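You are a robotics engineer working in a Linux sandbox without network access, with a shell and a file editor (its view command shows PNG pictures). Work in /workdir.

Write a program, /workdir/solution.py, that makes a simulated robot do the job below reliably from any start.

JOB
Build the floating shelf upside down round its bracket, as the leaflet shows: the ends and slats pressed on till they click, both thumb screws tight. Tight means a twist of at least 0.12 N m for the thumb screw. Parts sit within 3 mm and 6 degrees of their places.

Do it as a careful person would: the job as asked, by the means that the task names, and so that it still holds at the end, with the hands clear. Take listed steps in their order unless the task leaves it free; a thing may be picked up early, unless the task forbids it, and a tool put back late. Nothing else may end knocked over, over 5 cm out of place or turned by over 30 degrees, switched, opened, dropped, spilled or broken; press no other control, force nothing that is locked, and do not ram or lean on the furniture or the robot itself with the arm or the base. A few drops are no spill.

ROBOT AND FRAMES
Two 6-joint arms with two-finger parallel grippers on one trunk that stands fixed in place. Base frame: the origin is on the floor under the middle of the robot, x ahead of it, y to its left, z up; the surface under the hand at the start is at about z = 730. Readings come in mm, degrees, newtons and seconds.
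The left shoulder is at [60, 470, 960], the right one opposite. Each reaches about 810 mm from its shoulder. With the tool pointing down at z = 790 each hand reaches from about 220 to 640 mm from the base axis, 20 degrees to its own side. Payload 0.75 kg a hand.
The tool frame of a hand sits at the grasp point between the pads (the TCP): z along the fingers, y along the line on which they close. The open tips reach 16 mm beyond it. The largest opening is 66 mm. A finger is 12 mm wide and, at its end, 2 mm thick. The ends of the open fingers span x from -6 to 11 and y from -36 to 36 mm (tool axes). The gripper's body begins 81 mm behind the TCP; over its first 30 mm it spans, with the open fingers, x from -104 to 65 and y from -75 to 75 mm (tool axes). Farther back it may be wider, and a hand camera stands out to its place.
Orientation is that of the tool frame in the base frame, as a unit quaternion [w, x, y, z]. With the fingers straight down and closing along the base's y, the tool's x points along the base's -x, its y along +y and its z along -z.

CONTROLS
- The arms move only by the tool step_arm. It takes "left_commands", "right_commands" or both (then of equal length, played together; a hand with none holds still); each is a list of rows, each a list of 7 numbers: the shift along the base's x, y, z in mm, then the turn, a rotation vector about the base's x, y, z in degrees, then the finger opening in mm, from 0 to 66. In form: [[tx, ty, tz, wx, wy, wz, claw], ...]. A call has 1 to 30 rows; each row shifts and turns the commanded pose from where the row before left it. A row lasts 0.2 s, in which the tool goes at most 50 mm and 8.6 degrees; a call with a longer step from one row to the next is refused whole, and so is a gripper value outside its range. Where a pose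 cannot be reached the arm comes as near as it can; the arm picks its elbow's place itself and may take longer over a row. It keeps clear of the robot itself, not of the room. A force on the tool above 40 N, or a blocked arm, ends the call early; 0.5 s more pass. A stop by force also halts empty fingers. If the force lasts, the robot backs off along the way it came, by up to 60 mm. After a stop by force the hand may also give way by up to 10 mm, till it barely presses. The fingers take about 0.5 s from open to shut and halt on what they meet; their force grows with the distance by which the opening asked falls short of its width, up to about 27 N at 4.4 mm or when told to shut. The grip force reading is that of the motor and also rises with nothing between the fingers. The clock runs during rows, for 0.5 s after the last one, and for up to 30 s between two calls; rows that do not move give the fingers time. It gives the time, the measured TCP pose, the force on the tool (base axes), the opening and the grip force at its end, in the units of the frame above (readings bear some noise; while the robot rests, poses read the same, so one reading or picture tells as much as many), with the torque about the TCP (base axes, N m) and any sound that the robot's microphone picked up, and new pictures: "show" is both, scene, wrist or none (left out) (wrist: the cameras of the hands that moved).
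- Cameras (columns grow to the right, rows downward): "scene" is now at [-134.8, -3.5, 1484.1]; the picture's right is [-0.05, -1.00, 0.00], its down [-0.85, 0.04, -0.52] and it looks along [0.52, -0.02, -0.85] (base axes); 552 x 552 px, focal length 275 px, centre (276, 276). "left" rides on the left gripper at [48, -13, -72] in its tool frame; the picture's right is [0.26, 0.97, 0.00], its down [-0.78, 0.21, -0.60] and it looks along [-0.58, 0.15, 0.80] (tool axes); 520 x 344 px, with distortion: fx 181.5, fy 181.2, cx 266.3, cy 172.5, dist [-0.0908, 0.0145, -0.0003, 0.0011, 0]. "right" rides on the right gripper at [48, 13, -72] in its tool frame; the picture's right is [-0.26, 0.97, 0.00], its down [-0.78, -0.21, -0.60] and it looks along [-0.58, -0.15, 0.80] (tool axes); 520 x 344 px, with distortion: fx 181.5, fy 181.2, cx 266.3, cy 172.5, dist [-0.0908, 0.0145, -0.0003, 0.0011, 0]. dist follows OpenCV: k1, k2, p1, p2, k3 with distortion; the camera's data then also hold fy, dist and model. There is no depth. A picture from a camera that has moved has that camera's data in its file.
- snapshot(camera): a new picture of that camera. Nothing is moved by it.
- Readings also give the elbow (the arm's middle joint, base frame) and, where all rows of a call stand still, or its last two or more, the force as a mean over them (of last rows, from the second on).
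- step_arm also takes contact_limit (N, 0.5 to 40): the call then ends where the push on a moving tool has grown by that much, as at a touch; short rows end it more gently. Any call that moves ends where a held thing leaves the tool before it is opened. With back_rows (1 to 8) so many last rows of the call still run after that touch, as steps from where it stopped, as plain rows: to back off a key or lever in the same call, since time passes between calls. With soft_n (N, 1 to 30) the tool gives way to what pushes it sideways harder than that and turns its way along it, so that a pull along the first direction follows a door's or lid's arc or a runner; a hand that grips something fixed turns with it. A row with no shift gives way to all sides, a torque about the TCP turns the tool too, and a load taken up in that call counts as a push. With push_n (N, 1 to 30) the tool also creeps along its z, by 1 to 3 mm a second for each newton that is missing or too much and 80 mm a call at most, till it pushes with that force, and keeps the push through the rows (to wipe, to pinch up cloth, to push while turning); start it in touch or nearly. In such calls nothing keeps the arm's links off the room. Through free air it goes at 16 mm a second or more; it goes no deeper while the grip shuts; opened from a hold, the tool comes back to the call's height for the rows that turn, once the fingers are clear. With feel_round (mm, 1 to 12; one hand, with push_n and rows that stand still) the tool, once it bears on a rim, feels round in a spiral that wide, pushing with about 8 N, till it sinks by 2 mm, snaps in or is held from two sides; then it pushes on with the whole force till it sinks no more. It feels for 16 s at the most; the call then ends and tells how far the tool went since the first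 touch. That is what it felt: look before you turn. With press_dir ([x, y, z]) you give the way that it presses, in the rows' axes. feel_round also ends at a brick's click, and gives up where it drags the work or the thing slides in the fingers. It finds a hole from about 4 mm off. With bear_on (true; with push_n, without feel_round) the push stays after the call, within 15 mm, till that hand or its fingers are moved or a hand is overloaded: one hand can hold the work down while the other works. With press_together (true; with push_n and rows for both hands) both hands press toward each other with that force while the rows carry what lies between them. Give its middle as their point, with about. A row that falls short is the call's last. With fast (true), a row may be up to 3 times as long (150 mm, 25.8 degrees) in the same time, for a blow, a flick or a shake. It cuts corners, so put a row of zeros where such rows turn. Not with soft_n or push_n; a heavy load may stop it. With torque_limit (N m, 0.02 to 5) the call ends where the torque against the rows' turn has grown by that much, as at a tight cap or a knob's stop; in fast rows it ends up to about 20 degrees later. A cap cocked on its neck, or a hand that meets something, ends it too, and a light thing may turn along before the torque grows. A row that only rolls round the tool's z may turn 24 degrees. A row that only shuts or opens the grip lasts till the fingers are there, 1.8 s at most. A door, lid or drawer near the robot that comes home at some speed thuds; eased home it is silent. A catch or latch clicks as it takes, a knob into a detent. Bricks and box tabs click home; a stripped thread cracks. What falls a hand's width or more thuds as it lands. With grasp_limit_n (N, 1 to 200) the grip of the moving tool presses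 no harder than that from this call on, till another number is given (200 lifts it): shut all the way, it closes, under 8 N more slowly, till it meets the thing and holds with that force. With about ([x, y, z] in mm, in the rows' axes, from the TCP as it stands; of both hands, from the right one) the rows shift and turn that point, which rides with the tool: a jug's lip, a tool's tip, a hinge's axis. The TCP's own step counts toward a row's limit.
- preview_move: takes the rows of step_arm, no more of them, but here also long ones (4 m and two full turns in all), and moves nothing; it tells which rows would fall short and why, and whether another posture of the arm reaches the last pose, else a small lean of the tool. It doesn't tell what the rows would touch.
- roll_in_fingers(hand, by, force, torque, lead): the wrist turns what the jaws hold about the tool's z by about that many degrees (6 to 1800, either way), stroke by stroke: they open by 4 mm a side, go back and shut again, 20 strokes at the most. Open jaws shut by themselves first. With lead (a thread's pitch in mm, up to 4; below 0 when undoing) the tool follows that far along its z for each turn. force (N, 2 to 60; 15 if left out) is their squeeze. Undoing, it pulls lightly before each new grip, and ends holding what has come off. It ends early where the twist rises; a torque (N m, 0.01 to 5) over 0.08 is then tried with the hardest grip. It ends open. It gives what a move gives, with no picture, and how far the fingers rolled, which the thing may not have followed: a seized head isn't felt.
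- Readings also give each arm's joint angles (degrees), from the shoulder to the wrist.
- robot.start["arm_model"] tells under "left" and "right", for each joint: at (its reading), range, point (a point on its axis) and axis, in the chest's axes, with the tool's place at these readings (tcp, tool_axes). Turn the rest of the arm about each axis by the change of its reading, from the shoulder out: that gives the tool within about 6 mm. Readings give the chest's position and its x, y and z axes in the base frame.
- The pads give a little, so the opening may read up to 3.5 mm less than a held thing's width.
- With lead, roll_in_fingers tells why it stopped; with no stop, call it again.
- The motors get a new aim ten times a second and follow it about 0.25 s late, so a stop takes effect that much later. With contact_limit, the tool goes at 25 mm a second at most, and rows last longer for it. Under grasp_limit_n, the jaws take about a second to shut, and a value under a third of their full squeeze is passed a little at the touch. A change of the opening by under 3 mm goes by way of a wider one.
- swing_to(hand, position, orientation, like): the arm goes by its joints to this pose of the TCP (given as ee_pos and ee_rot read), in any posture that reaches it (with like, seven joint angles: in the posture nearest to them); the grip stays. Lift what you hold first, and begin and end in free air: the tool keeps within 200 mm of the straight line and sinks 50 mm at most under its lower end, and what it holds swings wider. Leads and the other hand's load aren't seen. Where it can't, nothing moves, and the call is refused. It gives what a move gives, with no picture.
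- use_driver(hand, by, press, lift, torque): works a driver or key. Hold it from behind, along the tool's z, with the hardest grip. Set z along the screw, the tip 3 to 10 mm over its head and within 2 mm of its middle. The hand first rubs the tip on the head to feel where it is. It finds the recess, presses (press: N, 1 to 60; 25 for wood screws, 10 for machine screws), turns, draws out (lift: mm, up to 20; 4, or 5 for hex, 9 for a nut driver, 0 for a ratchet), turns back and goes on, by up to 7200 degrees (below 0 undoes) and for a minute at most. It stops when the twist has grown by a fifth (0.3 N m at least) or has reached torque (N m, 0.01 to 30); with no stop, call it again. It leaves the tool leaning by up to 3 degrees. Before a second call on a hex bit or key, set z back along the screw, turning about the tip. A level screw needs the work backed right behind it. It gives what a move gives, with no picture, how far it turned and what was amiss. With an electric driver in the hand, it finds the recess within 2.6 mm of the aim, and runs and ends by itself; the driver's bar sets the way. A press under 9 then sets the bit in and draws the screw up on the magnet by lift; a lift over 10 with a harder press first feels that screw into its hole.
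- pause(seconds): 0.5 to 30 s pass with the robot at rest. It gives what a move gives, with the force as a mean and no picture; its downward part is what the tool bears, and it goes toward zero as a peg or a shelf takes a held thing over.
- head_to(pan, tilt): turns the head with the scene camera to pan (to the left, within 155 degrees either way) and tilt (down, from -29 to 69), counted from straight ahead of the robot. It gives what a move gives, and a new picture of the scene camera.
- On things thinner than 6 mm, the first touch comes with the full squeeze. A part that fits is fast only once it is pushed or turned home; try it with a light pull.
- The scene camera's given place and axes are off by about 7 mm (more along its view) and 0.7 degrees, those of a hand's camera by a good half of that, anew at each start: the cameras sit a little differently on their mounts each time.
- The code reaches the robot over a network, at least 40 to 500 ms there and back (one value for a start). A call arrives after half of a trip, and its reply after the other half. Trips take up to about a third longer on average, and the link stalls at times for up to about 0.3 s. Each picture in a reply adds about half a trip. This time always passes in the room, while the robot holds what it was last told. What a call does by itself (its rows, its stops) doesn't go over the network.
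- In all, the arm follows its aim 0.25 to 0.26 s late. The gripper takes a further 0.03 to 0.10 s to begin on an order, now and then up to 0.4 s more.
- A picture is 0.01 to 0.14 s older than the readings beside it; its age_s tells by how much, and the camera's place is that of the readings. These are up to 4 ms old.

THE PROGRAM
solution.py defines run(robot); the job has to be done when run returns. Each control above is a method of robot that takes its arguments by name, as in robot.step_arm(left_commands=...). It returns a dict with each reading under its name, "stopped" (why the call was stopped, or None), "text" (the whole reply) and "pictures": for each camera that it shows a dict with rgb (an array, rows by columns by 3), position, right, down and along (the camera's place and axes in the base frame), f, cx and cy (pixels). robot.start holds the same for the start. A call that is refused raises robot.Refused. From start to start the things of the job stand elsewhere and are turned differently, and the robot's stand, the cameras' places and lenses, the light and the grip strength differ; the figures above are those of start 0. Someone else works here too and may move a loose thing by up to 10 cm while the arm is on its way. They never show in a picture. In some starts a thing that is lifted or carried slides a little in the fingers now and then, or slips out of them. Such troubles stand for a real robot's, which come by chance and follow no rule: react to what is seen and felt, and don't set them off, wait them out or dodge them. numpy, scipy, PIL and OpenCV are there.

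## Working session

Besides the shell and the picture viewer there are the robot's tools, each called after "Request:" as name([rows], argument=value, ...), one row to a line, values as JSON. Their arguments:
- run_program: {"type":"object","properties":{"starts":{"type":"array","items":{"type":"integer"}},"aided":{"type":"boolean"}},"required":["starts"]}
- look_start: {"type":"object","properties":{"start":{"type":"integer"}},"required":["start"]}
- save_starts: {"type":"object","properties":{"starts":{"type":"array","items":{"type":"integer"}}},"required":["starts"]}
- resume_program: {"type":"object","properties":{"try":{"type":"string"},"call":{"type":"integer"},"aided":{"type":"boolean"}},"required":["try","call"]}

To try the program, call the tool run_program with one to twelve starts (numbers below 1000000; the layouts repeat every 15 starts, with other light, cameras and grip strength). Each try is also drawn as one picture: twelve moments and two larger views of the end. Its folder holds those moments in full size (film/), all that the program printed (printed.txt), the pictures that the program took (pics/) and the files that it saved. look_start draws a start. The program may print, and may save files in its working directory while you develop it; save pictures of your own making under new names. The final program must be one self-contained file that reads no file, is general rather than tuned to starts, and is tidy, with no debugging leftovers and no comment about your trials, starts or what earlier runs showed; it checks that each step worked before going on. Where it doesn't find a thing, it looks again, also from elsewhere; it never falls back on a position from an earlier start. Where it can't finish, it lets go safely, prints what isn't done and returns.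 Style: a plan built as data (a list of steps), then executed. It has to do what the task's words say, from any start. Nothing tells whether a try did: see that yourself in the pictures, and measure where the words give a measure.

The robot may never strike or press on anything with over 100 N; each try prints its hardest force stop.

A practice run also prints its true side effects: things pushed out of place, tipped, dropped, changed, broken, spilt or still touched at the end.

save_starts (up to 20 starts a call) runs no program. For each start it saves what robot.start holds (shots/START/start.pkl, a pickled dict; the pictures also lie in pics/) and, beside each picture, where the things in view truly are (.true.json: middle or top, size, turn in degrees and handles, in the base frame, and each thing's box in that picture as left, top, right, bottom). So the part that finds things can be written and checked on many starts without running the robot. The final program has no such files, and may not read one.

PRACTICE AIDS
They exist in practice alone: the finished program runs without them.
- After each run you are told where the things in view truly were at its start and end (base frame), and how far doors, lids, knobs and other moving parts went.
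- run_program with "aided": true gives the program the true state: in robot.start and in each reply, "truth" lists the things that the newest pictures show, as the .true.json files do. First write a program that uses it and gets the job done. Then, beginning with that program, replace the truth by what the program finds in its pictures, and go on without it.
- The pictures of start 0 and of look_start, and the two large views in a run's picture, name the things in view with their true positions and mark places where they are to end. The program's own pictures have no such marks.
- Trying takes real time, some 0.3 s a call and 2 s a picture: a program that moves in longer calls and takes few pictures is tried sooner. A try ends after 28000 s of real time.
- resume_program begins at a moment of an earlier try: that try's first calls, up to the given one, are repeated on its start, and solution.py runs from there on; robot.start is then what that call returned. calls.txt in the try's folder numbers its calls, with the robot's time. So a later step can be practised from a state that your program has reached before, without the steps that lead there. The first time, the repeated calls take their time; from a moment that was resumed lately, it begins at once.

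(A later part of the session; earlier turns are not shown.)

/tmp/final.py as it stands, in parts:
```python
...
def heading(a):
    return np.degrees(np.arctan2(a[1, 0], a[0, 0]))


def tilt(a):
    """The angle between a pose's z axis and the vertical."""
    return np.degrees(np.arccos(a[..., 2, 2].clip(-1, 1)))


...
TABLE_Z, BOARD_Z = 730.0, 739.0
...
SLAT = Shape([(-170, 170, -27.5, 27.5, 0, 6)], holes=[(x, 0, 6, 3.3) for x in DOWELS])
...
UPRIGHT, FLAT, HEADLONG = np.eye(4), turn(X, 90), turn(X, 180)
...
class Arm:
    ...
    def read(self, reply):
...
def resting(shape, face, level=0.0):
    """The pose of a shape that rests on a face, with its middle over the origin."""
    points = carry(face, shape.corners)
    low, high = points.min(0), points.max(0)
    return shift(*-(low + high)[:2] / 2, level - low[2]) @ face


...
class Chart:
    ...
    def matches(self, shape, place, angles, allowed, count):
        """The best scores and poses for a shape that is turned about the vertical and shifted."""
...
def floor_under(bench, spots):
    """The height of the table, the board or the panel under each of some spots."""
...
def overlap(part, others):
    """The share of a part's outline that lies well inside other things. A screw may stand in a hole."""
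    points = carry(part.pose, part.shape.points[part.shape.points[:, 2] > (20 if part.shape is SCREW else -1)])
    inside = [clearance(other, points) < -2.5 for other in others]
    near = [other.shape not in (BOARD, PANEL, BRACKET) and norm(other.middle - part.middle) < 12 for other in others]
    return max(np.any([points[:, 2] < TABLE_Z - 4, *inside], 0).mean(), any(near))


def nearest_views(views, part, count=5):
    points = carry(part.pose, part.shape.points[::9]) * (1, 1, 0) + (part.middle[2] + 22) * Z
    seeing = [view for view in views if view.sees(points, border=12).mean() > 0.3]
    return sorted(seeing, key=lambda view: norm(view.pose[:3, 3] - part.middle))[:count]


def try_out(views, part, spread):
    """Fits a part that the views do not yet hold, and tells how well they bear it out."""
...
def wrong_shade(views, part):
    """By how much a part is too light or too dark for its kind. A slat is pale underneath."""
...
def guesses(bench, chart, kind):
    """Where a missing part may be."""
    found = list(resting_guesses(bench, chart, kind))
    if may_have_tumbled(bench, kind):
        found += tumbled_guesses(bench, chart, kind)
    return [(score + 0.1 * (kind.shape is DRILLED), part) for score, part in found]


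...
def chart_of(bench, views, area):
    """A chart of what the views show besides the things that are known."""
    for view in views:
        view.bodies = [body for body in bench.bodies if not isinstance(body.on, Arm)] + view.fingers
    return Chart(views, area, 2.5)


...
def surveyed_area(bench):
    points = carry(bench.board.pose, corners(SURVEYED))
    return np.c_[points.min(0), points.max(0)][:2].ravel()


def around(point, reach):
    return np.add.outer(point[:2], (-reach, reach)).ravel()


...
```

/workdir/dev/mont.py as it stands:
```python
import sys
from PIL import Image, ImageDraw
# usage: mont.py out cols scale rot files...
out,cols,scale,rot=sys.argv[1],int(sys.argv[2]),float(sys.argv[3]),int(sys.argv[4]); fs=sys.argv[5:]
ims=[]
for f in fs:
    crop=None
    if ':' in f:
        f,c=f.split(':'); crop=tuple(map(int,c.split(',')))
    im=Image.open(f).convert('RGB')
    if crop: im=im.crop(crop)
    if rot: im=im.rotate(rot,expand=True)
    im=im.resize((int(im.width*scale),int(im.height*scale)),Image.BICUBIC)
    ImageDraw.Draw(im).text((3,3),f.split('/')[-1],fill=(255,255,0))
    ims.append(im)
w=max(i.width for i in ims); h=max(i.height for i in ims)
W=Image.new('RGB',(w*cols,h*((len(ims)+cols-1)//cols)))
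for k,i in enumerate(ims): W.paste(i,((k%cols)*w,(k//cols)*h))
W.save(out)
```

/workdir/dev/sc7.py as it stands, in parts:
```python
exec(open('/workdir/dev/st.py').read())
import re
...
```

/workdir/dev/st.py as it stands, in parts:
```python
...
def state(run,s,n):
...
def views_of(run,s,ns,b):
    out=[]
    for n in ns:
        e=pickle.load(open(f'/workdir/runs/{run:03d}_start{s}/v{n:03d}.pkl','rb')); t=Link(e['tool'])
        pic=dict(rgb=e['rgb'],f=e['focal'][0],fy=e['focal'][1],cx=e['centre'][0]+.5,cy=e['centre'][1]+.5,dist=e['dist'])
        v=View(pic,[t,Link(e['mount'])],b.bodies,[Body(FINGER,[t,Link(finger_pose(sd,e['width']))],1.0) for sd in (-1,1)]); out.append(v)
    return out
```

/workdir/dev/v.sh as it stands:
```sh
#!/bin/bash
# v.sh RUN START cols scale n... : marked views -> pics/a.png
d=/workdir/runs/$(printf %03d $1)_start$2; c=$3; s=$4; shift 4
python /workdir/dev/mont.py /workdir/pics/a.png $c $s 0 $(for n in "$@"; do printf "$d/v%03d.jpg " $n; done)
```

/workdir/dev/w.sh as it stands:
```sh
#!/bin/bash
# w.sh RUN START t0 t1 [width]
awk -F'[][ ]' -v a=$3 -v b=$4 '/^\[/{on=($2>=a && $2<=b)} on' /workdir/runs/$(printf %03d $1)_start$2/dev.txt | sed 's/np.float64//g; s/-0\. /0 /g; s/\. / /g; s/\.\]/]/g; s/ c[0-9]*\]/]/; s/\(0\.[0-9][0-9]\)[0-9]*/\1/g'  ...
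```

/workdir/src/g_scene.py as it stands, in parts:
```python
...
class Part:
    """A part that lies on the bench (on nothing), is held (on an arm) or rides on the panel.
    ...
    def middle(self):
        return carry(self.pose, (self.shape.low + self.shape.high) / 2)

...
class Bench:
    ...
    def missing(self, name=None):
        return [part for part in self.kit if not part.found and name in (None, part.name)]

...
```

```bash
cd /workdir; cat src/g_scene.py; cat dev/hooks.py
```

```text
# ---------------------------------------------------------------- what is known about the bench

MOUNT_SPREAD = (2, 2, 7, 0.4, 0.4, 0.4)
PINCH = shift(3.5, 0, 10)


class Part:
    """A part that lies on the bench (on nothing), is held (on an arm) or rides on the panel.

    While it is held it has a grasp, and a refuge where it can be left. Once it is seen to sit in its
    place it has a seat, and once it has clicked, is lined up or is tight it is fast. A misfit has to
    be set in anew. It is stuck once no hand could take it.
    """

    grow = -0.1

    def __init__(self, name, shape, place=np.eye(4)):
        self.name, self.shape, self.link, self.on = name, shape, Link(place), None
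        self.grasp, self.refuge, self.misfit, self.stuck = None, None, False, False
        self.found, self.seat, self.fast, self.turned, self.absences = False, None, False, False, 0

    @property
    def chain(self):
        return (self.link,) if self.on is None else (self.on.link, self.link)

    @property
    def pose(self):
        return end_of(self.chain)

    @property
    def middle(self):
        return carry(self.pose, (self.shape.low + self.shape.high) / 2)

    @property
    def length(self):
        return self.pose[:3, np.argmax(self.shape.high - self.shape.low)]

    @property
    def seen_before(self):
        return self.pose[:3, 3].any()

    def put(self, place, on=None):
        self.on, self.found, self.absences = on, True, 0
        self.link.value = place if on is None else inverse(on.link.value) @ place

    def lose(self):
        """Keeps the pose only as the place from which to search."""
        self.put(self.pose)
        self.found, self.seat, self.fast = False, None, False

    def level_spread(self, side, angle, height=0.0, lean=0.0):
        """A spread in the plane of the bench."""
        return seen_from(inverse(self.pose) @ shift(*self.middle), (side, side, height, lean, lean, angle))

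    def loose_spread(self, size):
        """A spread for a part that is not held. Unless it rests on a face, it may lean and rise too."""
        leans = all(norm(self.pose[2, :3] - face[2, :3]) > 1e-4 for face, _ in RESTS[self.shape])
        return self.level_spread(size, size, 0.4 * size * leans, 0.4 * size * leans)

    def held_spread(self, size):
        """A spread between the fingers, where a part slides and swings more than it twists."""
        spread = np.array([size, 0.2, size, 0.4 + self.grasp.droop * size, 1.5 * size, 0.4])
        return seen_from(inverse(self.link.value) @ PINCH, spread)

    def square_to_pads(self, share=1.0):
        """Takes a held part to lie flat and in the middle between the pads."""
        now, meant = inverse(self.link.value) @ PINCH, self.grasp.pose @ PINCH
        closing = meant[:3, 1]
        swing = np.degrees(np.cross(now[:3, 1], closing)) * (0 if self.grasp.droop else share)
        place = now[:3, 3] + closing * (closing @ (meant - now)[:3, 3]) * share
        self.link.value = PINCH @ inverse(pose(rotation_of(swing) @ now[:3, :3], place))


def clearance(body, points):
    """How far each of some points lies outside a body."""
    return body.shape.clearance(carry(inverse(body.pose), points))


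def fingers_of(arm):
    return [Body(FINGER, [arm.link, Link(finger_pose(side, arm.width))], 1.0) for side in (-1, 1)]


class Bench:
    """The arms, the board with its block for the screws, and the parts."""

    def __init__(self, robot):
        self.robot, self.random, self.surveys = robot, np.random.default_rng(0), 0
        self.left, self.right = self.arms = [Arm(robot, hand) for hand in SIDES]
        self.left.other, self.right.other = self.right, self.left
        self.forget()

    def forget(self):
        self.kit = [Part(name, shape) for name, shape, count in KIT for _ in range(count)]
        self.board, self.block, self.target = Part("board", BOARD), Part("block", BLOCK), None
        [self.panel], [self.bracket], [self.drilled] = map(self.missing, ("panel", "bracket", "drilled slat"))
        self.leg, self.failed_legs, self.searches, self.tries, self.knocked = None, [], 0, collections.Counter(), False

    @property
    def trunk(self):
        """The pose of the robot's own stand, as the arms' errors put it."""
        left, right = (arm.errors[6:9] for arm in self.arms)
        return shift(*(left + right) / 2) @ turn(Z, np.degrees((right - left)[0] / 940))

    @property
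    def parts(self):
        return [part for part in self.kit if part.found and (self.panel.found or part.on is not self.panel)]

    @property
    def bodies(self):
        return [body for body in (self.board, self.block, *self.parts) if body.found and self.board.found]

    @property
    def clicks(self):
        """How many parts were heard to click on, less those that were heard to pop off."""
        return self.left.clicks + self.right.clicks

    @property
    def clicked(self):
        return [part for part in self.kit if part.fast and part.shape in (END, *SLATS)]

    def with_riders(self, part):
        return [body for body in self.bodies if part.link in body.chain]

    def missing(self, name=None):
        return [part for part in self.kit if not part.found and name in (None, part.name)]

    def loose(self, name=None):
        """The parts that are still to be taken."""
        return [part for part in self.parts if part is not self.panel and part.seat is None
                and not isinstance(part.on, Arm) and name in (None, part.name)]

    def unsteady(self):
        """The loose parts, and the ribs as long as no spar holds them."""
        seated = [part for part in self.parts if part.seat is not None]
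        return self.loose() + seated * all(part.shape is RIB for part in seated)

    def part_in(self, seat):
        return next((part for part in self.kit if part.seat is seat), None)

    def view(self, arm):
        picture = self.robot.snapshot(camera=arm.hand)["pictures"][arm.hand]
        fingers = fingers_of(arm) + (fingers_of(arm.other) if arm.other.held else [])
        return View(picture, [arm.link, arm.mount], self.bodies, fingers)

    def calibrate_camera(self, arm):
        """Finds where the camera sits on the hand, from the edges of the fingers."""
        views = []
        for opening in (10, 30, FULL_OPENING):
            arm.grip(opening)
            views.append(self.view(arm))
            views[-1].bodies = views[-1].fingers
        Fit(views, None, {arm.mount: MOUNT_SPREAD}).seek().refine((2.0, 1.3, 0.8))

    def look(self, arm, sought=None, view=None):
        """Corrects the arm and the parts by a new picture. Sought parts (part: spread) may be far off."""
        view, sought = view or self.view(arm), sought or {}
        spreads = {arm.link: arm.spread()}
        spreads.update({body.link: body.level_spread(0.5, 0.4) for body in self.bodies[1:] if body.on is None})
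        spreads.update({part.link: spread for part, spread in sought.items()})
        if arm.held:
            self.check_hold(view, arm.held)
        fit = Fit([view], [body for body in self.bodies if body is not arm.held], spreads)
        if norm(spreads[arm.link][3:]).max() > 0.4:
            fit.seek([arm.link], [body for body in fit.bodies if body not in sought])
        for part in sought:
            fit.seek([part.link], self.with_riders(part))
        arm.learn(fit.refine().doubt(arm.link))
        self.count_absences(view)
        return view

    def count_absences(self, view):
        """Counts for each unsteady part the pictures in a row that should show it well and do not."""
        for part in self.unsteady():
            if norm(part.middle - view.pose[:3, 3]) < 300:
                share, count = agreement([view], part)
                if count > 0.15 * len(part.shape.points):
                    part.absences = 0 if share > 0.42 else part.absences + (share < 0.3)

    @staticmethod
    def check_hold(view, part):
        """Follows a part in the fingers, and takes it to have slid only if that fits clearly better."""
        part.square_to_pads(0.5)
        before = part.link.value
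        Fit([view], [part], {part.link: part.held_spread(0.25)}).refine()
        for size, doubtful in ((2.5, 1.0), (5.0, 0.55)):
            kept, (score, count) = part.link.value, agreement([view], part)
            if score < doubtful:
                part.link.value = before
                Fit([view], [part], {part.link: part.held_spread(size)}).seek()
                Fit([view], [part], {part.link: part.held_spread(0.4)}).refine()
                if agreement([view], part)[0] < score + max(0.02 * size, 5 / (count + 1)):
                    part.link.value = kept

    def refit(self, view, part, spread):
        """Seeks a part farther off, and moves it only if that fits clearly better. Tells whether it did."""
        bodies, kept = self.with_riders(part), part.link.value
        score = agreement([view], *bodies)[0]
        Fit([view], bodies, {part.link: spread}).seek().refine()
        if agreement([view], *bodies)[0] < score + 0.06:
            part.link.value = kept
        return part.link.value is not kept

    def check(self, arm, part, size=1.3):
        """Looks at a part, which may have been pushed."""
        view, bodies = self.look(arm, {part: part.loose_spread(size)}), self.with_riders(part)
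        if self.refit(view, part, part.level_spread(9, 3)):
            view = self.look(arm, {part: part.loose_spread(1.3)})
        share, count = agreement([view], part)
        if max(share, agreement([view], *bodies)[0]) < 0.36 and count > 0.1 * len(part.shape.points):
            part.lose()
            raise Trouble(f"the {part.name} is not where it was")
        return view
import pickle,os,time,traceback
np.set_printoptions(precision=2,suppress=True,linewidth=220)
START=int(os.getcwd().split('start')[-1]) if 'start' in os.getcwd() else 0
LOG=open('dev.txt','w',buffering=1) if 'start' in os.getcwd() else None
STATE={'t':0,'n':0,'calls':0}
def NOTE(*a): pass
def say(*a): print('[%d c%d]'%(STATE['t'],STATE['calls']),*[('%.2f'%x if isinstance(x,(float,np.floating)) else re.sub(r'(?<=\[) +|(?<= ) +| +(?=\])','',str(x))) for x in a],file=LOG)
def _draw(view,s=1.5):
    im=cv2.resize(np.ascontiguousarray(view.rgb[...,::-1]),None,fx=s,fy=s,interpolation=cv2.INTER_CUBIC)
    for m in gather([view],None,2,4):
        hit=(m.strength*np.exp(-.5*(m.offsets/.9)**4)).max(1)
        for p,h in zip(m.pixels,hit): cv2.circle(im,tuple(np.int32(((p+.5)*s-.5)*16)),12,(0,255,0) if h>.3 else (255,0,255),-1,cv2.LINE_AA,4)
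    return np.ascontiguousarray(im[::-1,::-1]) if view.rgb.shape[0]!=view.rgb.shape[1] else im
_look=Bench.look
def _hook_look(self,arm,sought=None,*a,**k):
    t=time.process_time(); before=arm.pose; old={p:p.link.value for p in self.bodies}; v=_look(self,arm,sought,*a,**k); t=time.process_time()-t
    STATE['n']+=1; n=STATE['n']; im=_draw(v); cv2.putText(im,'%d t%d %s'%(n,STATE['t'],arm.hand),(4,14),0,.5,(0,255,255),1); cv2.imwrite('v%03d.jpg'%n,im)
    txt=' '.join('%s:%.2f/%d%s'%(p.name,*agreement([v],p),str(gap(old[p],p.link.value).round(1))+_terr(p)) for p in dict.fromkeys([*(sought or {}),*([arm.held] if arm.held else [])]) if p in old)
    txt+=''.join(' ABS:%s%d'%(p.name[:4],p.absences) for p in self.unsteady() if p.absences)
    say('  look',n,arm.hand[0],'%.1fs'%t,gap(before,arm.pose).round(1),'P%.2f/%d B%.2f/%d'%(*agreement([v],self.panel),*agreement([v],self.board)),txt)
    pickle.dump(dict(rgb=v.rgb,focal=v.focal,centre=v.centre,dist=v.dist,tool=arm.pose,mount=arm.mount.value,width=arm.width,hand=arm.hand,truth=STATE.get('truth'),old=[old.get(p) for p in self.parts],board=self.board.pose,block=self.block.pose,joints=arm.joints,errors=arm.errors,parts=[(p.name,p.pose,'arm' if isinstance(p.on,Arm) else p.on and p.on.name) for p in self.parts]),open('v%03d.pkl'%n,'wb'))
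    return v
Bench.look=_hook_look
CL=[]; _call=Arm.call
def _hook_call(self,control,**o):
    q=self.joints; r=_call(self,control,**o); CL.append((self.hand,control,o,q,self.joints,self.aim,self.wound,self.held and self.held.name,r['stopped'],r.get(self.hand+'_force'))); len(CL)%200 or pickle.dump(CL,open('cl.pkl','wb')); STATE['t']=r['t']; STATE['calls']+=1
    extra=[l for l in r['text'].split('\n') if not any(l.startswith(k) for k in ('t:','left_','right_','left j','right j','chest','head pan','truth'))]
    extra=[l for l in extra if not l.startswith('stops so far')]
    if extra or r['stopped']: say('  >>',control,' | '.join(extra)[:300])
    return r
Arm.call=_hook_call
_view=Bench.view
class _Tap:
    def __init__(s,r): s.r=r
    def snapshot(s,**k): x=s.r.snapshot(**k); STATE['truth']=x.get('truth') or []; return x
def _hook_view(self,arm):
    STATE['calls']+=1; r=self.robot; self.robot=_Tap(r)
    try: return _view(self,arm)
    finally: self.robot=r
def _terr(p):
    T=[x for x in STATE.get('truth',[]) if dict(slat='plain',end='end piece').get(p.name,p.name) in x['name'] and p.name not in('board','block')]
    if not T: return ''
    x=min(T,key=lambda x:norm(p.middle-x['centre'])); tilt=np.degrees(np.arccos(np.clip(p.pose[2,2],-1,1)))
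    return ' E%s t%.1f/%d'%(str((p.middle-x['centre']).round(1)),tilt,x['tilt'])
Bench.view=_hook_view
def tru(arm,*keys):
    return ' '.join('%s(%d,%d,%d)y%dt%d'%(k[0],*x['centre'],x['yaw'],x['tilt']) for k in keys for x in arm.reply.get('truth') or [] if k in x['name'])

_run=run
def run(robot):
    t=time.process_time()
    try: _run(robot)
    except Exception: say('CRASH',traceback.format_exc())
    say('END cpu',time.process_time()-t)

# ---- practice only: starts 1000..1999 let parts fall on purpose
if 1000<=START<2000:
    _rng=np.random.default_rng(START); _take=take_hold; _follow=Arm.follow; DOOM={'n':0}
    def take_hold(arm,part,grasp,refuge):
        _take(arm,part,grasp,refuge)
        if part.name!='panel' and DOOM['n']<5 and _rng.random()<(0.45 if 'slat' in part.name or 'screw' in part.name or part.name in('bracket','spar') else 0.2): DOOM['t']=STATE['t']+_rng.uniform(1,13); DOOM['part']=part
        else: DOOM['part']=None
    def _doomed_follow(self,path,rest=0,push=None,**o):
        if self.held and self.held is DOOM.get('part') and STATE['t']+0.2*len(path)+0.5>DOOM['t']:
            DOOM['part']=None
            if push is None and not np.isnan(path).any():
                k=int(np.clip((DOOM['t']-STATE['t'])/0.2,1,len(path))); _follow(self,path[:k]); DOOM['n']+=1
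                say('DROP',self.held.name,self.held.middle)
                self.grip(min(self.width+12,66)); self.send([],rest=3); self.grip(0); self.start_afresh()
                raise Trouble('dropped on purpose')
        return _follow(self,path,rest,push,**o)
    Arm.follow=_doomed_follow

# ---- practice only: starts 2000..2999 turn a screw into its bush's thread before it is backed out
if 2000<=START<3000:
    _back=back_out
    def back_out(arm):
        tools=[tool_for(arm,arm.held.pose@turn(Z,-a)) for a in (3,6,9,9)]
        if all(strain(arm,t)<np.inf for t in tools): arm.through(tools,push=load(arm,-1*Z,arm.held.middle))
        say('TWISTED',tru(arm,'screw','panel')); _back(arm)

# ---- practice only: starts 3000..3999 leave the bracket short; 3500+ hide that from the look; 3750+ from the push too
if 3000<=START<4000:
    _home=Threading.slides_home; DID={}
    def _short(self):
        ok=_home(self)
        if ok and not DID:
            DID['x']=1; x,lag=[(-6,0),(-2,5),(3,0),(-14,2)][START%4] if START<3500 else (-5.5,0)
            self.arm.glide(self.tool(x-MOUTH,lag=lag),1.5,rest=1); say('SHORT',x,lag,tru(self.arm,'bracket','panel'))
        return ok
    Threading.slides_home=_short
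    if START>=3500:
        _lined=lined_up
        def lined_up(bench): _lined(bench); return True
    if 3500<=START<3750:
        _press=press
        def press(bench,part,*a):
            r=_press(bench,part,*a)
            if part.shape is DRILLED and r and 'y' not in DID: DID['y']=1; bench.bracket.fast=False
            return r

# ---- practice only: starts 4000..4499 lay a slat on its back; 4500..4999 pretend that some parts cannot be taken
if 4000<=START<5000:
    _fetch=fetch; DID={}
    def fetch(bench,name,seat,lift_by=0.0):
        if START<4500 and name==('plain slat','drilled slat')[START%2] and not DID:
            DID[1]=1; p=bench.loose(name)[0]; start=Passing(Stop(bench,p,p.pose)); legs=[]
            for x in (-128,-140):
                for y in (-20,20,60):
                    for h in (90,270):
                        P=bench.board.pose@shift(x,y,6)@turn(Z,h)@HEADLONG
                        if room(bench,carry(P,p.shape.points)+4*Z,p)>1: legs.append(best_leg(start,Stop(bench,p,P)))
            leg=cheapest(legs); say('FLIP',leg.cost)
            if leg.arm: move(bench,leg); p.lose(); raise Trouble('flipped on purpose')
        return _fetch(bench,name,seat,lift_by)
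    _route=best_route
    def best_route(bench,parts,goals):
        if START>=4500 and parts and parts[0].name in('thumb screw','spar','end') and DID.get(parts[0].name,0)<1: return Leg(np.inf)
        return _route(bench,parts,goals)
    _nudge=nudge
    def nudge(bench,part): DID[part.name]=1; _nudge(bench,part); say('NUDGED',tru(bench.left,part.name[:4]))
    if START>=4500:
        def make_room(bench,part): return False

# ---- practice only: starts 5000..5499 pretend that the panel cannot be slid till the bench is surveyed afresh
if 5000<=START<5500:
    _drag=drag
    def drag(bench,target):
        if bench.surveys<2: raise Trouble('pretended')
        _drag(bench,target)
```

```bash
cd /workdir; export OMP_NUM_THREADS=1 OPENBLAS_NUM_THREADS=1; cat > dev/t307.py <<'E'
import sys; sys.argv.append('-v')
exec(open('/workdir/dev/st.py').read())
for ns,ar in (([163,164,165],260),(list(range(166,179)),0),([179,180,181],260)):
    b=state(49,307,ns[-1]); vs=views_of(49,307,ns,b); b.searches=1
    kind=b.missing()[0]; area=around(np.array([450,-100,750.]),260) if ar else surveyed_area(b)
    ch=chart_of(b,vs,area.clip(*surveyed_area(b).reshape(2, 2).T.repeat(2, 1)))
    print('panel',b.panel.middle)
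    floor=floor_under(b,ch.grid)
    for lvl in (42,46):
      for m,P in ch.matches(SLAT,resting(SLAT,UPRIGHT,BOARD_Z+lvl),range(0,180,2),floor>BOARD_Z+5,3):
        p=Part('x',SLAT,P); v=nearest_views(vs,p); a=try_out(v,p,(2,2)); c=try_out(v,p,(3,1.5,3,4)); d=try_out(v,p,(1,1,1,1))
        print(lvl,round(m,2),round(a,2),round(c,2),round(d,2),p.middle.round(),round(heading(p.pose)),round(tilt(p.pose)),'shade',wrong_shade(v,p),'ov',overlap(p,b.bodies))
    for s,p in guesses(b,ch,kind): print('  G',round(s,2),p.middle.round(),round(tilt(p.pose)),'ov',round(overlap(p,b.bodies),2))
E
timeout 500 python dev/t307.py 2>&1 | cut -c1-150
```

```text
panel [485.4 -68.4 763. ]
42 0.22 0.53 0.69 0.69 [459. -73. 788.] 87 4 shade 0.0 ov 0.0
42 0.15 0.23 0.33 0.31 [446. -75. 790.] 92 1 shade 0.0 ov 0.0
42 0.14 0.2 0.25 0.24 [432. -80. 786.] 98 1 shade 0.0 ov 0.0
46 0.25 0.64 0.75 0.75 [459. -74. 789.] 87 9 shade 0.0 ov 0.0
46 0.16 0.27 0.26 0.25 [431. -77. 788.] 98 1 shade 0.0 ov 0.0
46 0.15 0.3 0.36 0.36 [470. -74. 788.] 91 8 shade 0.0 ov 0.0
    rest plain slat 0.18 0.19 0.21 -0.3 [462.03 -77.24 754.  ] 180.0
    rest plain slat 0.17 0.41 0.39 0.16 [ 519.   -133.11  754.  ] 180.0
    rest plain slat 0.17 0.18 0.23 -0.03 [604.04 -22.93 754.  ] 180.0
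    rest plain slat 0.15 0.32 0.3 -0.27 [ 602.33 -153.06  754.  ] 0.0
    rest plain slat 0.3 0.12 0.21 0.06 [ 474.72 -437.05  754.  ] 0.0
    tumb plain slat 0.18 0.41 [ 252.77 -238.81  759.31] 104.98
    tumb plain slat 0.18 0.37 [ 252.71 -238.84  759.12] 75.03
    tumb plain slat 0.16 0.35 [638.09 -65.94 775.39] 133.23
    tumb plain slat 0.16 0.29 [637.74 -64.08 776.01] 46.9
    tumb plain slat 0.15 0.23 [650.54 -93.23 777.68] 153.03
    tumb plain slat 0.15 0.21 [651.43 -94.9  776.83] 28.66
  G -0.3 [462. -77. 754.] 180 ov 0.01
  G 0.16 [ 519. -133.  754.] 180 ov 0.03
  G -0.03 [604. -23. 754.] 180 ov 0.0
  G -0.27 [ 602. -153.  754.] 0 ov 0.0
  G 0.06 [ 475. -437.  754.] 0 ov 0.0
  G 0.12 [ 253. -239.  759.] 105 ov 0.0
  G 0.24 [ 253. -239.  759.] 75 ov 0.0
  G 0.06 [638. -66. 775.] 133 ov 0.0
  G -0.16 [638. -64. 776.] 47 ov 0.0
  G -0.18 [651. -93. 778.] 153 ov 0.0
  G 0.21 [651. -95. 777.] 29 ov 0.0
panel [485.53 -67.94 763.  ]
42 0.24 0.52 0.78 0.79 [460. -73. 789.] 87 10 shade 0.0 ov 0.0
42 0.14 0.39 0.4 0.4 [518. -52. 785.] 87 1 shade 0.0 ov 0.0012077294685990338
42 0.13 0.45 0.47 0.47 [516. -76. 784.] 87 3 shade 0.03156498673740049 ov 0.0012077294685990338
46 0.27 0.57 0.79 0.78 [460. -73. 789.] 87 10 shade 0.0 ov 0.0
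46 0.13 0.29 0.4 0.4 [ 513. -147.  783.] 87 2 shade 0.0 ov 0.004830917874396135
46 0.13 0.28 0.39 0.39 [463. -19. 790.] 87 10 shade 0.0 ov 0.0
    rest plain slat 0.2 0.22 0.27 0.04 [397.01 278.97 742.  ] 180.0
    rest plain slat 0.2 0.3 0.31 0.1 [463.43 279.33 742.  ] 180.0
    rest plain slat 0.19 0.2 0.27 0.03 [457.68 276.26 754.  ] 180.0
    rest plain slat 0.19 0.22 0.31 0.05 [423.88 273.73 754.  ] 180.0
    rest plain slat 0.3 0.12 0.12 0.0 [ 475.01 -436.93  754.  ] 0.0
    tumb plain slat 0.19 0.14 [ 273.21 -364.04  774.38] 69.27
    tumb plain slat 0.19 0.19 [ 267.35 -364.9   770.77] 112.96
    tumb plain slat 0.18 0.21 [ 256.58 -250.26  756.61] 63.91
    tumb plain slat 0.18 0.21 [ 256.64 -250.23  756.65] 116.0
    tumb plain slat 0.15 0.05 [683.02 344.43 731.83] 170.98
    tumb plain slat 0.15 0.01 [683.02 344.32 731.8 ] 8.91
  G 0.04 [397. 279. 742.] 180 ov 0.0
  G 0.1 [463. 279. 742.] 180 ov 0.02
  G 0.03 [458. 276. 754.] 180 ov 0.04
  G 0.05 [424. 274. 754.] 180 ov 0.0
  G 0.0 [ 475. -437.  754.] 0 ov 0.0
  G 0.04 [ 273. -364.  774.] 69 ov 0.0
  G -0.05 [ 267. -365.  771.] 113 ov 0.0
  G -0.23 [ 257. -250.  757.] 64 ov 0.0
  G 0.11 [ 257. -250.  757.] 116 ov 0.0
  G -0.2 [683. 344. 732.] 171 ov 0.18
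  G 0.01 [683. 344. 732.] 9 ov 0.18
panel [485.45 -68.47 763.  ]
42 0.22 0.52 0.8 0.81 [460. -73. 789.] 87 10 shade 0.0 ov 0.0
42 0.17 0.23 0.25 0.24 [438. -75. 786.] 95 1 shade 0.0 ov 0.0
42 0.16 0.45 0.49 0.48 [ 458. -106.  786.] 87 3 shade 0.0 ov 0.0
46 0.25 0.57 0.81 0.81 [460. -73. 789.] 87 10 shade 0.0 ov 0.0
46 0.17 0.26 0.27 0.25 [437. -74. 789.] 95 0 shade 0.0 ov 0.0
46 0.16 0.44 0.49 0.55 [ 459. -102.  789.] 87 8 shade 0.0 ov 0.0
    rest plain slat 0.23 0.31 0.39 0.18 [ 429.27 -282.72  742.  ] 180.0
    rest plain slat 0.22 0.44 0.5 0.22 [ 513.69 -128.16  754.  ] 180.0
    rest plain slat 0.21 0.26 0.26 0.07 [ 439.02 -272.17  754.  ] 180.0
    rest plain slat 0.21 0.32 0.33 -0.33 [ 438.07 -327.96  754.  ] 180.0
    rest plain slat 0.3 0.22 0.21 -0.81 [ 475.55 -442.78  754.  ] 0.0
    tumb plain slat 0.13 0.27 [ 577.77 -165.44  849.37] 70.83
    tumb plain slat 0.13 0.23 [ 577.16 -165.35  848.94] 109.26
    tumb plain slat 0.13 0.42 [ 611.86 -252.04  799.42] 56.39
    tumb plain slat 0.13 0.36 [ 611.63 -251.92  799.77] 123.59
    tumb plain slat 0.11 0.39 [ 282.71 -345.31  780.47] 127.8
    tumb plain slat 0.11 0.23 [ 286.25 -345.51  778.12] 55.0
  G 0.18 [ 429. -283.  742.] 180 ov 0.0
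  G 0.22 [ 514. -128.  754.] 180 ov 0.04
  G 0.07 [ 439. -272.  754.] 180 ov 0.0
  G -0.33 [ 438. -328.  754.] 180 ov 0.0
  G -0.81 [ 476. -443.  754.] 0 ov 0.0
  G 0.17 [ 578. -165.  849.] 71 ov 0.0
  G -0.34 [ 577. -165.  849.] 109 ov 0.0
  G 0.09 [ 612. -252.  799.] 56 ov 0.0
  G 0.05 [ 612. -252.  800.] 124 ov 0.0
  G -0.71 [ 283. -345.  780.] 128 ov 0.0
  G 0.13 [ 286. -346.  778.] 55 ov 0.0
```

```bash
cd /workdir; grep -v "  look" runs/049_start305/dev.txt | cut -c1-190 | head -90
```

```text
[0 c0] STEP find the board and the panel
[8 c4] scene [494.67 6.73 739.] -0.64 [598.67 4.93 739.] (np.float64(0.7686963352345734), 155)
[43 c31] STEP find the parts
[78 c58] block [-3.15 -1.5 0. 0. 0. -1.48] (np.float64(0.2037044761064841), 387)
[78 c58] found drilled slat 0.92 [491.17 -241.37 754.] 0.00
[78 c58] found spar 0.75 [504.96 221.85 755.] 0.00
[78 c58] found bracket 0.73 [394.84 9.89 754.5] 0.00
[78 c58] found plain slat 0.73 [488.4 -331.12 754.] 0.00
[78 c58] found rib 0.75 [305.43 81.39 736.] 90.00
[78 c58] found rib 0.68 [424.31 363.37 757.5] 0.00
[78 c58] found end 0.68 [547.18 290.86 757.25] 0.00
[78 c58] found end 0.58 [549.05 351.9 757.25] 0.00
[78 c58] found rib 0.51 [499.21 47.03 757.5] 0.00
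[98 c64] screw [683.87 199.14 760.] [(0.59, 0, None), (0.58, 5, None), (0.58, 4, None), (0.58, 5, None), (0.58, 4, None), (0.57, 4, None), (0.54, 2, None)]
[111 c70] screw [686.26 199.96 758.25] [(0.6, 0, None), (0.55, 2, None), (0.56, 3, None), (0.57, 5, None), (0.57, 2, None), (0.57, 1, None), (0.56, 2, None)]
[132 c77] screw [686.38 199.74 757.18] [(0.61, 0, None), (0.6, 5, None), (0.6, 5, None), (0.6, 6, None), (0.59, 5, None), (0.58, 2, None), (0.59, 5, None)]
[153 c84] screw [503.87 406.64 754.] [(0.29, 0, None), (0.64, 48, None), (0.64, 48, None), (0.66, 47, None), (0.45, 130, None), (0.4, 35, None), (0.41, 25, None)]
[153 c84] STEP slide the panel within reach of both hands
[153 c84] targets [15.5 15.9 16.3 16.6 17.2 17.8 18.5 19.3 19.6 19.8 43. 43.3 43.9 46.1 47. 47.9 50.9 51.6 52.6]
[153 c84] LEG rib 2.17 left Stop [24. 0. 31. -0. -170. -0.] [391.08 292.74 739.] 0.23
[174 c93] at rib [-0.66 -0.81 1.34 -0.07 0.04 0.02]
[175 c94] width 10.90
[195 c109] LEG bracket 4.93 right Stop [-48. -24. 27. 127. 127. 0.] [384.39 -40.29 739.] 0.23
[215 c120] at bracket [0.49 0.38 -1.34 -0.17 0.2 0.1]
[216 c121] width 3.80
[253 c146] at panel [1.26 0.09 -1.37 0.13 -0.05 0.1]
[255 c147] width 47.30
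[266 c153] STEP set the right rib in its groove
[266 c153] LEG rib 16.01 left Passing [24. 0. 31. -0. -170. -0.] [376.41 -43.32 739.] 90.23
[287 c162] at rib [0.94 -0.9 -0.42 -0.18 -0.14 -0.08]
[289 c163] width 40.80
[292 c164]  >> step_arm heard: thud, thud | stopped in row 9 (right hand): the held thing left the tool; the commanded pose is now the measured one
[292 c164] TROUBLE set the right rib in its groove the right arm was stopped: stopped in row 9 (right hand): the held thing left the tool; the commanded pose is now the measured one 
[308 c172] STEP make sure of the panel's place
[322 c179] confirm [0.41 0.35 0.56 0.56 0.42 0.84 0.84 0.84 0.48 0.48 0.48 0.29 0.29]
[322 c179] STEP find the parts
[412 c220] block [1.99 -3.2 0. 0. 0. -1.94] (np.float64(0.18681081422121007), 194)
[412 c220] TROUBLE find the parts not found: rib 
[427 c225] ABSENT thumb screw
[427 c225] STEP make sure of the panel's place
[437 c231] confirm [0.35 0.35 0.5 0.5 0.5 0.77 0.77 0.77 0.45 0.45 0.28 0.28 0.31]
[437 c231] STEP find the parts
[534 c268] screw [725.07 261.54 742.] [(-0.17, 0, None), (0.59, 91, None), (0.62, 98, None), (0.51, 82, None), (0.51, 90, None), (0.5, 80, None), (0.43, 128, None)]
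[572 c295] block [2.65 -2.64 0. 0. 0. -2.05] (np.float64(0.26852923373273435), 355)
[642 c316] TROUBLE find the parts not found: rib 
[657 c321] STEP find the parts
[718 c355] block [3. -3.35 0. 0. 0. -1.5] (np.float64(0.2105712121700701), 288)
[738 c361] TROUBLE find the parts not found: rib 
[753 c366] STEP find the parts
[813 c400] block [2.13 -3.09 0. 0. 0. -1.67] (np.float64(0.19213535740454823), 225)
[813 c400] TROUBLE find the parts not found: rib 
[829 c405] STEP find the parts
[892 c439] block [2.41 -2.79 0. 0. 0. -2.46] (np.float64(0.23498136922628704), 325)
[908 c445] found rib 0.44 [667.7 -55.62 792.55] 132.88
[908 c445] STEP set the right rib in its groove
[908 c445] LEG rib 5.06 left Stop [17. 0. 32. 179. 0. -16.] [376.34 -27.32 739.] 90.23
[937 c455] at rib [1.5 0.09 0.12 -0.21 0.12 0.35]
[939 c456] width 11.10
[958 c471] LEG rib 0.65 right Stop [-24. 0. 31. 179. 0. 16.] [498.08 -85.32 744.] -0.14
[980 c481] at rib [0.76 0.5 0.16 -0.14 0.15 0.19]
[981 c482] width 10.80
[999 c492] hover [-2.1 -1.85 10.83] [-1.49 -3.76 9.44]
[1001 c493]  bear [-1.65 -1.45] 3 [-3.3 -3. 5.5 -3.4 3.1 -0.] r(477,-94,771)y91t3 r(264,146,6)y59t90 r(391,353,757)y86t0
[1002 c494]  bear [-1.05 -0.93] 4.50 [-2.8 -2.5 1.7 -2.7 2.2 0.3] r(477,-94,767)y91t3 r(264,146,6)y59t90 r(391,353,757)y86t0
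[1004 c495]  bear [-0.45 -0.4] 4.50 [-2.1 -0.7 -2.9 -1.5 1.1 0.3] r(477,-92,762)y91t1 r(264,146,6)y59t90 r(391,353,757)y86t0
[1006 c496]  bear [-0.45 -0.4] 4.50 [-0.9 0.1 -2.7 -0.3 -0.2 0.4] r(478,-92,762)y91t0 r(264,146,6)y59t90 r(391,353,757)y86t0
[1008 c497]  bear [0.09 0.13] 5 [-0.8 0.2 -2.6 -0.2 -0.2 0.4] r(478,-92,762)y91t0 r(264,146,6)y59t90 r(391,353,757)y86t0
[1009 c498]  bear [-0.81 0.23] 1.00 [-0.7 0.3 -2.6 -0.2 -0.2 0.3] r(478,-92,762)y91t0 r(264,146,6)y59t90 r(391,353,757)y86t0
[1014 c503] FINAL rib [0.34 -0.13 -0.54 0.23 0.2 0.19] high -0.35 (np.float64(0.7619324054531462), 116)
[1014 c503] STEP set the middle rib in its groove
[1014 c503] LEG rib 3.74 left Stop [-28. 0. 28. 172. 0. 54.] [497.98 -25.79 744.] -0.31
[1037 c513] at rib [0.85 0.61 1.23 -0.08 0.38 -0.03]
[1039 c514] width 11.10
[1054 c523] hover [-1.87 -2.08 10.83] [-1.63 -2.27 9.38]
[1055 c524]  bear [-1.47 -1.64] 3 [-2. -3.2 6.4 3.6 3.2 -0.] r(478,-92,762)y91t0 r(264,146,6)y59t90 r(474,-30,770)y-89t4
[1057 c525]  bear [-0.94 -1.04] 3.00 [-2.1 -2.2 3.1 3.4 3. 0.1] r(478,-92,762)y91t0 r(264,146,6)y59t90 r(474,-30,767)y-88t3
[1059 c526]  bear [-0.4 -0.45] 4.50 [-1.2 -1.2 2.7 2.6 1.6 -0.4] r(478,-92,762)y91t0 r(264,146,6)y59t90 r(475,-31,767)y-88t4
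[1061 c527]  bear [0.13 0.15] 4.50 [-0.6 -0.6 -1.9 1.3 0.9 -0.3] r(477,-91,762)y91t0 r(264,146,6)y59t90 r(475,-32,762)y-89t1
[1063 c528]  bear [0.13 0.15] 4.50 [0.1 -0.2 -1.8 0.2 -0.3 -0.1] r(477,-91,762)y91t0 r(264,146,6)y59t90 r(475,-31,762)y-89t0
[1064 c529]  bear [1.07 -0.24] 5 [0.3 -0.1 -1.9 0.2 -0.3 -0.2] r(477,-91,762)y91t0 r(264,146,6)y59t90 r(476,-32,762)y-89t0
[1065 c530]  bear [0.28 -0.1] 1.00 [0.7 0.2 -2. 0.2 -0.3 -0.2] r(477,-91,762)y91t0 r(264,146,6)y59t90 r(476,-32,762)y-89t0
[1070 c535] FINAL rib [0.09 -0.48 -0.17 0.01 0.68 -0.13] high 0.40 (np.float64(0.7159642756313362), 119)
[1070 c535] STEP set the left rib in its groove
[1070 c535] TROUBLE set the left rib in its groove no hand can bring the rib to its place 
[1091 c543] STEP make sure of the panel's place
[1106 c550] confirm [0.22 0.22 0.41 0.41 0.28 0.75 0.76 0.43 0.38 0.38 0.28 0.23 0.23]
[1106 c550] STEP find the parts
[1205 c607] block [1.59 -2.21 0. 0. 0. -2.01] (np.float64(0.25265685168239815), 392)
[1205 c607] TROUBLE find the parts not found: rib 
[1220 c612] STEP find the parts
```

```bash
cd /workdir; dev/w.sh 49 305 264 310 230; grep -h "\] block" runs/04[0-9]_start*/dev.txt -H | awk '!s[$1]++' | cut -c1-130 | grep -v "c[0-9][0-9][0-9]" | sed 's/np.float64//' | head -60
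```

```text
[266]  look 57 r 0.1s [-0.3 0.6 -0.2 0 0 -0.2] P0.74/587 B0.22/127 panel:0.74/587[-0.3 -0.6 0 0 0 -0] E[21.8 6.1 0] t0.0/0 ABS:thum1
[266] STEP set the right rib in its groove
[266] LEG rib 16.01 left Passing [24 0 31 0 -170 -0] [376.41 -43.32 739] 90.23
[278]  look 58 r 0.1s [0 0 -0.2 -0.1 0 0.1] P0.83/257 B0.17/236 rib:0.91/78[0.7 0 0.2 0 0.8 0] E[25 11.7 0] t90.0/90 ABS:thum1
[280]  look 59 r 0.1s [-0.1 0.1 -0.1 0 0.1 0] P0.00/0 B0.01/71 rib:0.79/122[0.1 0 0.1 0 -0.1 -0] E[24.9 11.6 0] t90.0/90 ABS:thum1
[283]  look 60 r 0.1s [-0.1 0 -0.1 -0.1 0 0] P0.00/0 B0.01/82 rib:0.81/127[0.1 0 0 0 -0.1 -0] E[24.8 11.6 0] t90.0/90 ABS:thum1
[287] at rib [0.94 -0.9 -0.42 -0.18 -0.14 -0.08]
[289] width 40.80
[292]  >> step_arm heard: thud, thud | stopped in row 9 (right hand): the held thing left the tool; the commanded pose is now the measured one
[292] TROUBLE set the right rib in its groove the right arm was stopped: stopped in row 9 (right hand): the held thing left the tool; the commanded pose is now the measured one 
[308] STEP make sure of the panel's place
runs/042_start37/dev.txt:[81 c58] block [-1.04 0.26 0. 0. 0. -0.33] ((0.6071164544456619), 433)
runs/042_start46/dev.txt:[96 c58] block [0.03 5.03 0. 0. 0. -0.2] ((0.7261184932095535), 391)
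runs/049_start301/dev.txt:[82 c58] block [0.45 -1.3 0. 0. 0. -0.91] ((0.6651976794997044), 389)
runs/049_start302/dev.txt:[69 c58] block [0.2 -9.57 0. 0. 0. -0.11] ((0.4884241266835042), 422)
runs/049_start303/dev.txt:[69 c58] block [5.46 1. 0. 0. 0. -0.66] ((0.6719853855292133), 395)
runs/049_start304/dev.txt:[76 c58] block [-4.82 1.39 0. 0. 0. 0.78] ((0.3808193821767294), 389)
runs/049_start305/dev.txt:[78 c58] block [-3.15 -1.5 0. 0. 0. -1.48] ((0.2037044761064841), 387)
runs/049_start307/dev.txt:[82 c58] block [-6.38 0.29 0. 0. 0. 0.23] ((0.4523868126193439), 397)
runs/049_start308/dev.txt:[75 c58] block [0.7 -0.08 0. 0. 0. -0.25] ((0.40943699817197987), 443)
runs/049_start310/dev.txt:[74 c58] block [-0.61 0.39 0. 0. 0. -0.4] ((0.6207099705821841), 412)
runs/049_start311/dev.txt:[94 c58] block [0.87 -3.99 0. 0. 0. -0.78] ((0.3707780763216893), 425)
runs/049_start313/dev.txt:[86 c58] block [-7.49 0.29 0. 0. 0. 1.15] ((0.6550307296705608), 431)
runs/049_start314/dev.txt:[82 c58] block [0.23 7.53 0. 0. 0. -0.74] ((0.5059255339102926), 434)
runs/049_start5002/dev.txt:[81 c58] block [-1.72 2.62 0. 0. 0. -0.28] ((0.6051051961537451), 452)
```

```bash
cd /workdir; dev/w.sh 49 305 0 80 150 | head -40; dev/v.sh 49 305 3 1 1 5 9 58 59 60
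```

```text
[0] STEP find the board and the panel
[8] scene [494.67 6.73 739] -0.64 [598.67 4.93 739] ((0.76), 155)
[23]  look 1 l 0.1s [0.9 21.5 -12.1 -0.2 -1.7 0.3] P0.51/420 B0.25/199 board:0.25/199[0.1 0.7 0 0 0 -0.3]
[23]  look 2 l 0.0s [-0.4 -0.5 0.7 0.3 0.2 0.1] P0.60/233 B0.29/178 board:0.29/178[3.3 -1.5 0 0 0 0.2]
[23]  look 3 l 0.0s [-0.4 -0.4 0 0.2 0 -0.2] P0.21/312 B0.37/112 board:0.37/112[2.9 0.6 0 0 0 -0.7]
[23]  look 4 l 0.1s [0.9 21.5 -12.1 -0.2 -1.7 0.3] P0.51/420 B0.25/199 board:0.25/199[0.1 0.7 0 0 0 -0.3]
[23]  look 5 l 0.0s [-0.3 -1.5 -0.6 0.2 -0.1 -0.2] P0.20/310 B0.25/40 board:0.25/40[0.5 -1.1 0 0 0 -0.1]
[23]  look 6 l 0.0s [0.1 -0.1 0.5 0.2 0.2 0.2] P0.58/233 B0.31/170 board:0.31/170[3.1 -4.7 0 0 0 0.3]
[23]  look 7 l 0.0s [-13.2 19.9 -5.7 1.9 -1 0.1] P0.68/228 B0.14/178 board:0.14/178[-1.5 0.7 0 0 0 0.1]
[23]  look 8 l 0.1s [0.9 3.5 0.8 0.6 -0.4 0.4] P0.60/412 B0.32/201 board:0.32/201[-2.3 3 0 0 0 0.7]
[23]  look 9 l 0.0s [1.7 2.2 2.5 0.2 0.6 -0.2] P0.68/296 B0.53/38 board:0.53/38[-0.7 -1.6 0 0 0 0.5]
[43]  look 10 r 0.1s [-14 -14.6 1.2 -0.2 -0.6 0.9] P0.68/455 B0.19/244 board:0.19/244[-0.7 -1.8 0 0 0 -0.1]
[43]  look 11 r 0.0s [0.6 1.1 0.4 -0.1 0.1 -0] P0.65/267 B0.20/299 board:0.20/299[-1.2 -1.8 0 0 0 -0.1]
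[43]  look 12 r 0.0s [-1.3 0.4 0.4 0.1 0.1 0] P0.80/288 B0.35/164 board:0.35/164[-0.1 -0.3 0 0 0 -0.3]
[43] STEP find the parts
[45]  look 13 r 0.0s [0.1 -0.2 -0.8 0 0.2 0.1] P0.73/236 B0.22/259 
[48]  look 14 r 0.0s [-1.3 -0.1 0 0.1 0 -0.1] P0.79/59 B0.37/110 
[50]  look 15 r 0.0s [0.8 0.4 0.2 0 0 -0.1] P0.76/29 B0.26/361 
[53]  look 16 r 0.0s [1 0.7 0.7 -0.1 0 0.1] P0.86/215 B0.31/362 
[56]  look 17 r 0.0s [-0.3 0 0.2 0.1 0 -0.1] P0.72/486 B0.27/164 
[58]  look 18 r 0.0s [0.2 -0.3 -0.2 0 0.1 -0] P0.78/187 B0.26/213 
[64]  look 19 l 0.0s [0.9 -0.9 -1 0 -0.1 0.3] P0.00/0 B0.24/275 
[66]  look 20 l 0.0s [-0.3 0.5 -0.8 0.1 -0.2 -0.2] P0.80/91 B0.24/49 
[68]  look 21 l 0.1s [0.5 0.5 0.3 0 0.2 -0.1] P0.71/134 B0.15/171 
[71]  look 22 l 0.0s [0.3 1.2 -0.4 0 0.3 0.1] P0.74/133 B0.26/333 
[73]  look 23 l 0.0s [-0.4 0.1 -0.1 0.2 0.1 -0.1] P0.75/255 B0.21/287 
[76]  look 24 l 0.0s [0 -0.8 0.1 0.4 0.1 0] P0.71/396 B0.30/73 
[78]  look 25 l 0.0s [0 -0.4 -0.2 0.2 0.1 0] P0.79/187 B0.39/73 
[78] block [-3.15 -1.5 0 0 0 -1.48] ((0.20), 387)
[78] found drilled slat 0.92 [491.17 -241.37 754] 0.00
[78] found spar 0.75 [504.96 221.85 755] 0.00
[78] found bracket 0.73 [394.84 9.89 754.5] 0.00
[78] found plain slat 0.73 [488.4 -331.12 754] 0.00
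[78] found rib 0.75 [305.43 81.39 736] 90.00
[78] found rib 0.68 [424.31 363.37 757.5] 0.00
[78] found end 0.68 [547.18 290.86 757.25] 0.00
[78] found end 0.58 [549.05 351.9 757.25] 0.00
[78] found rib 0.51 [499.21 47.03 757.5] 0.00
```

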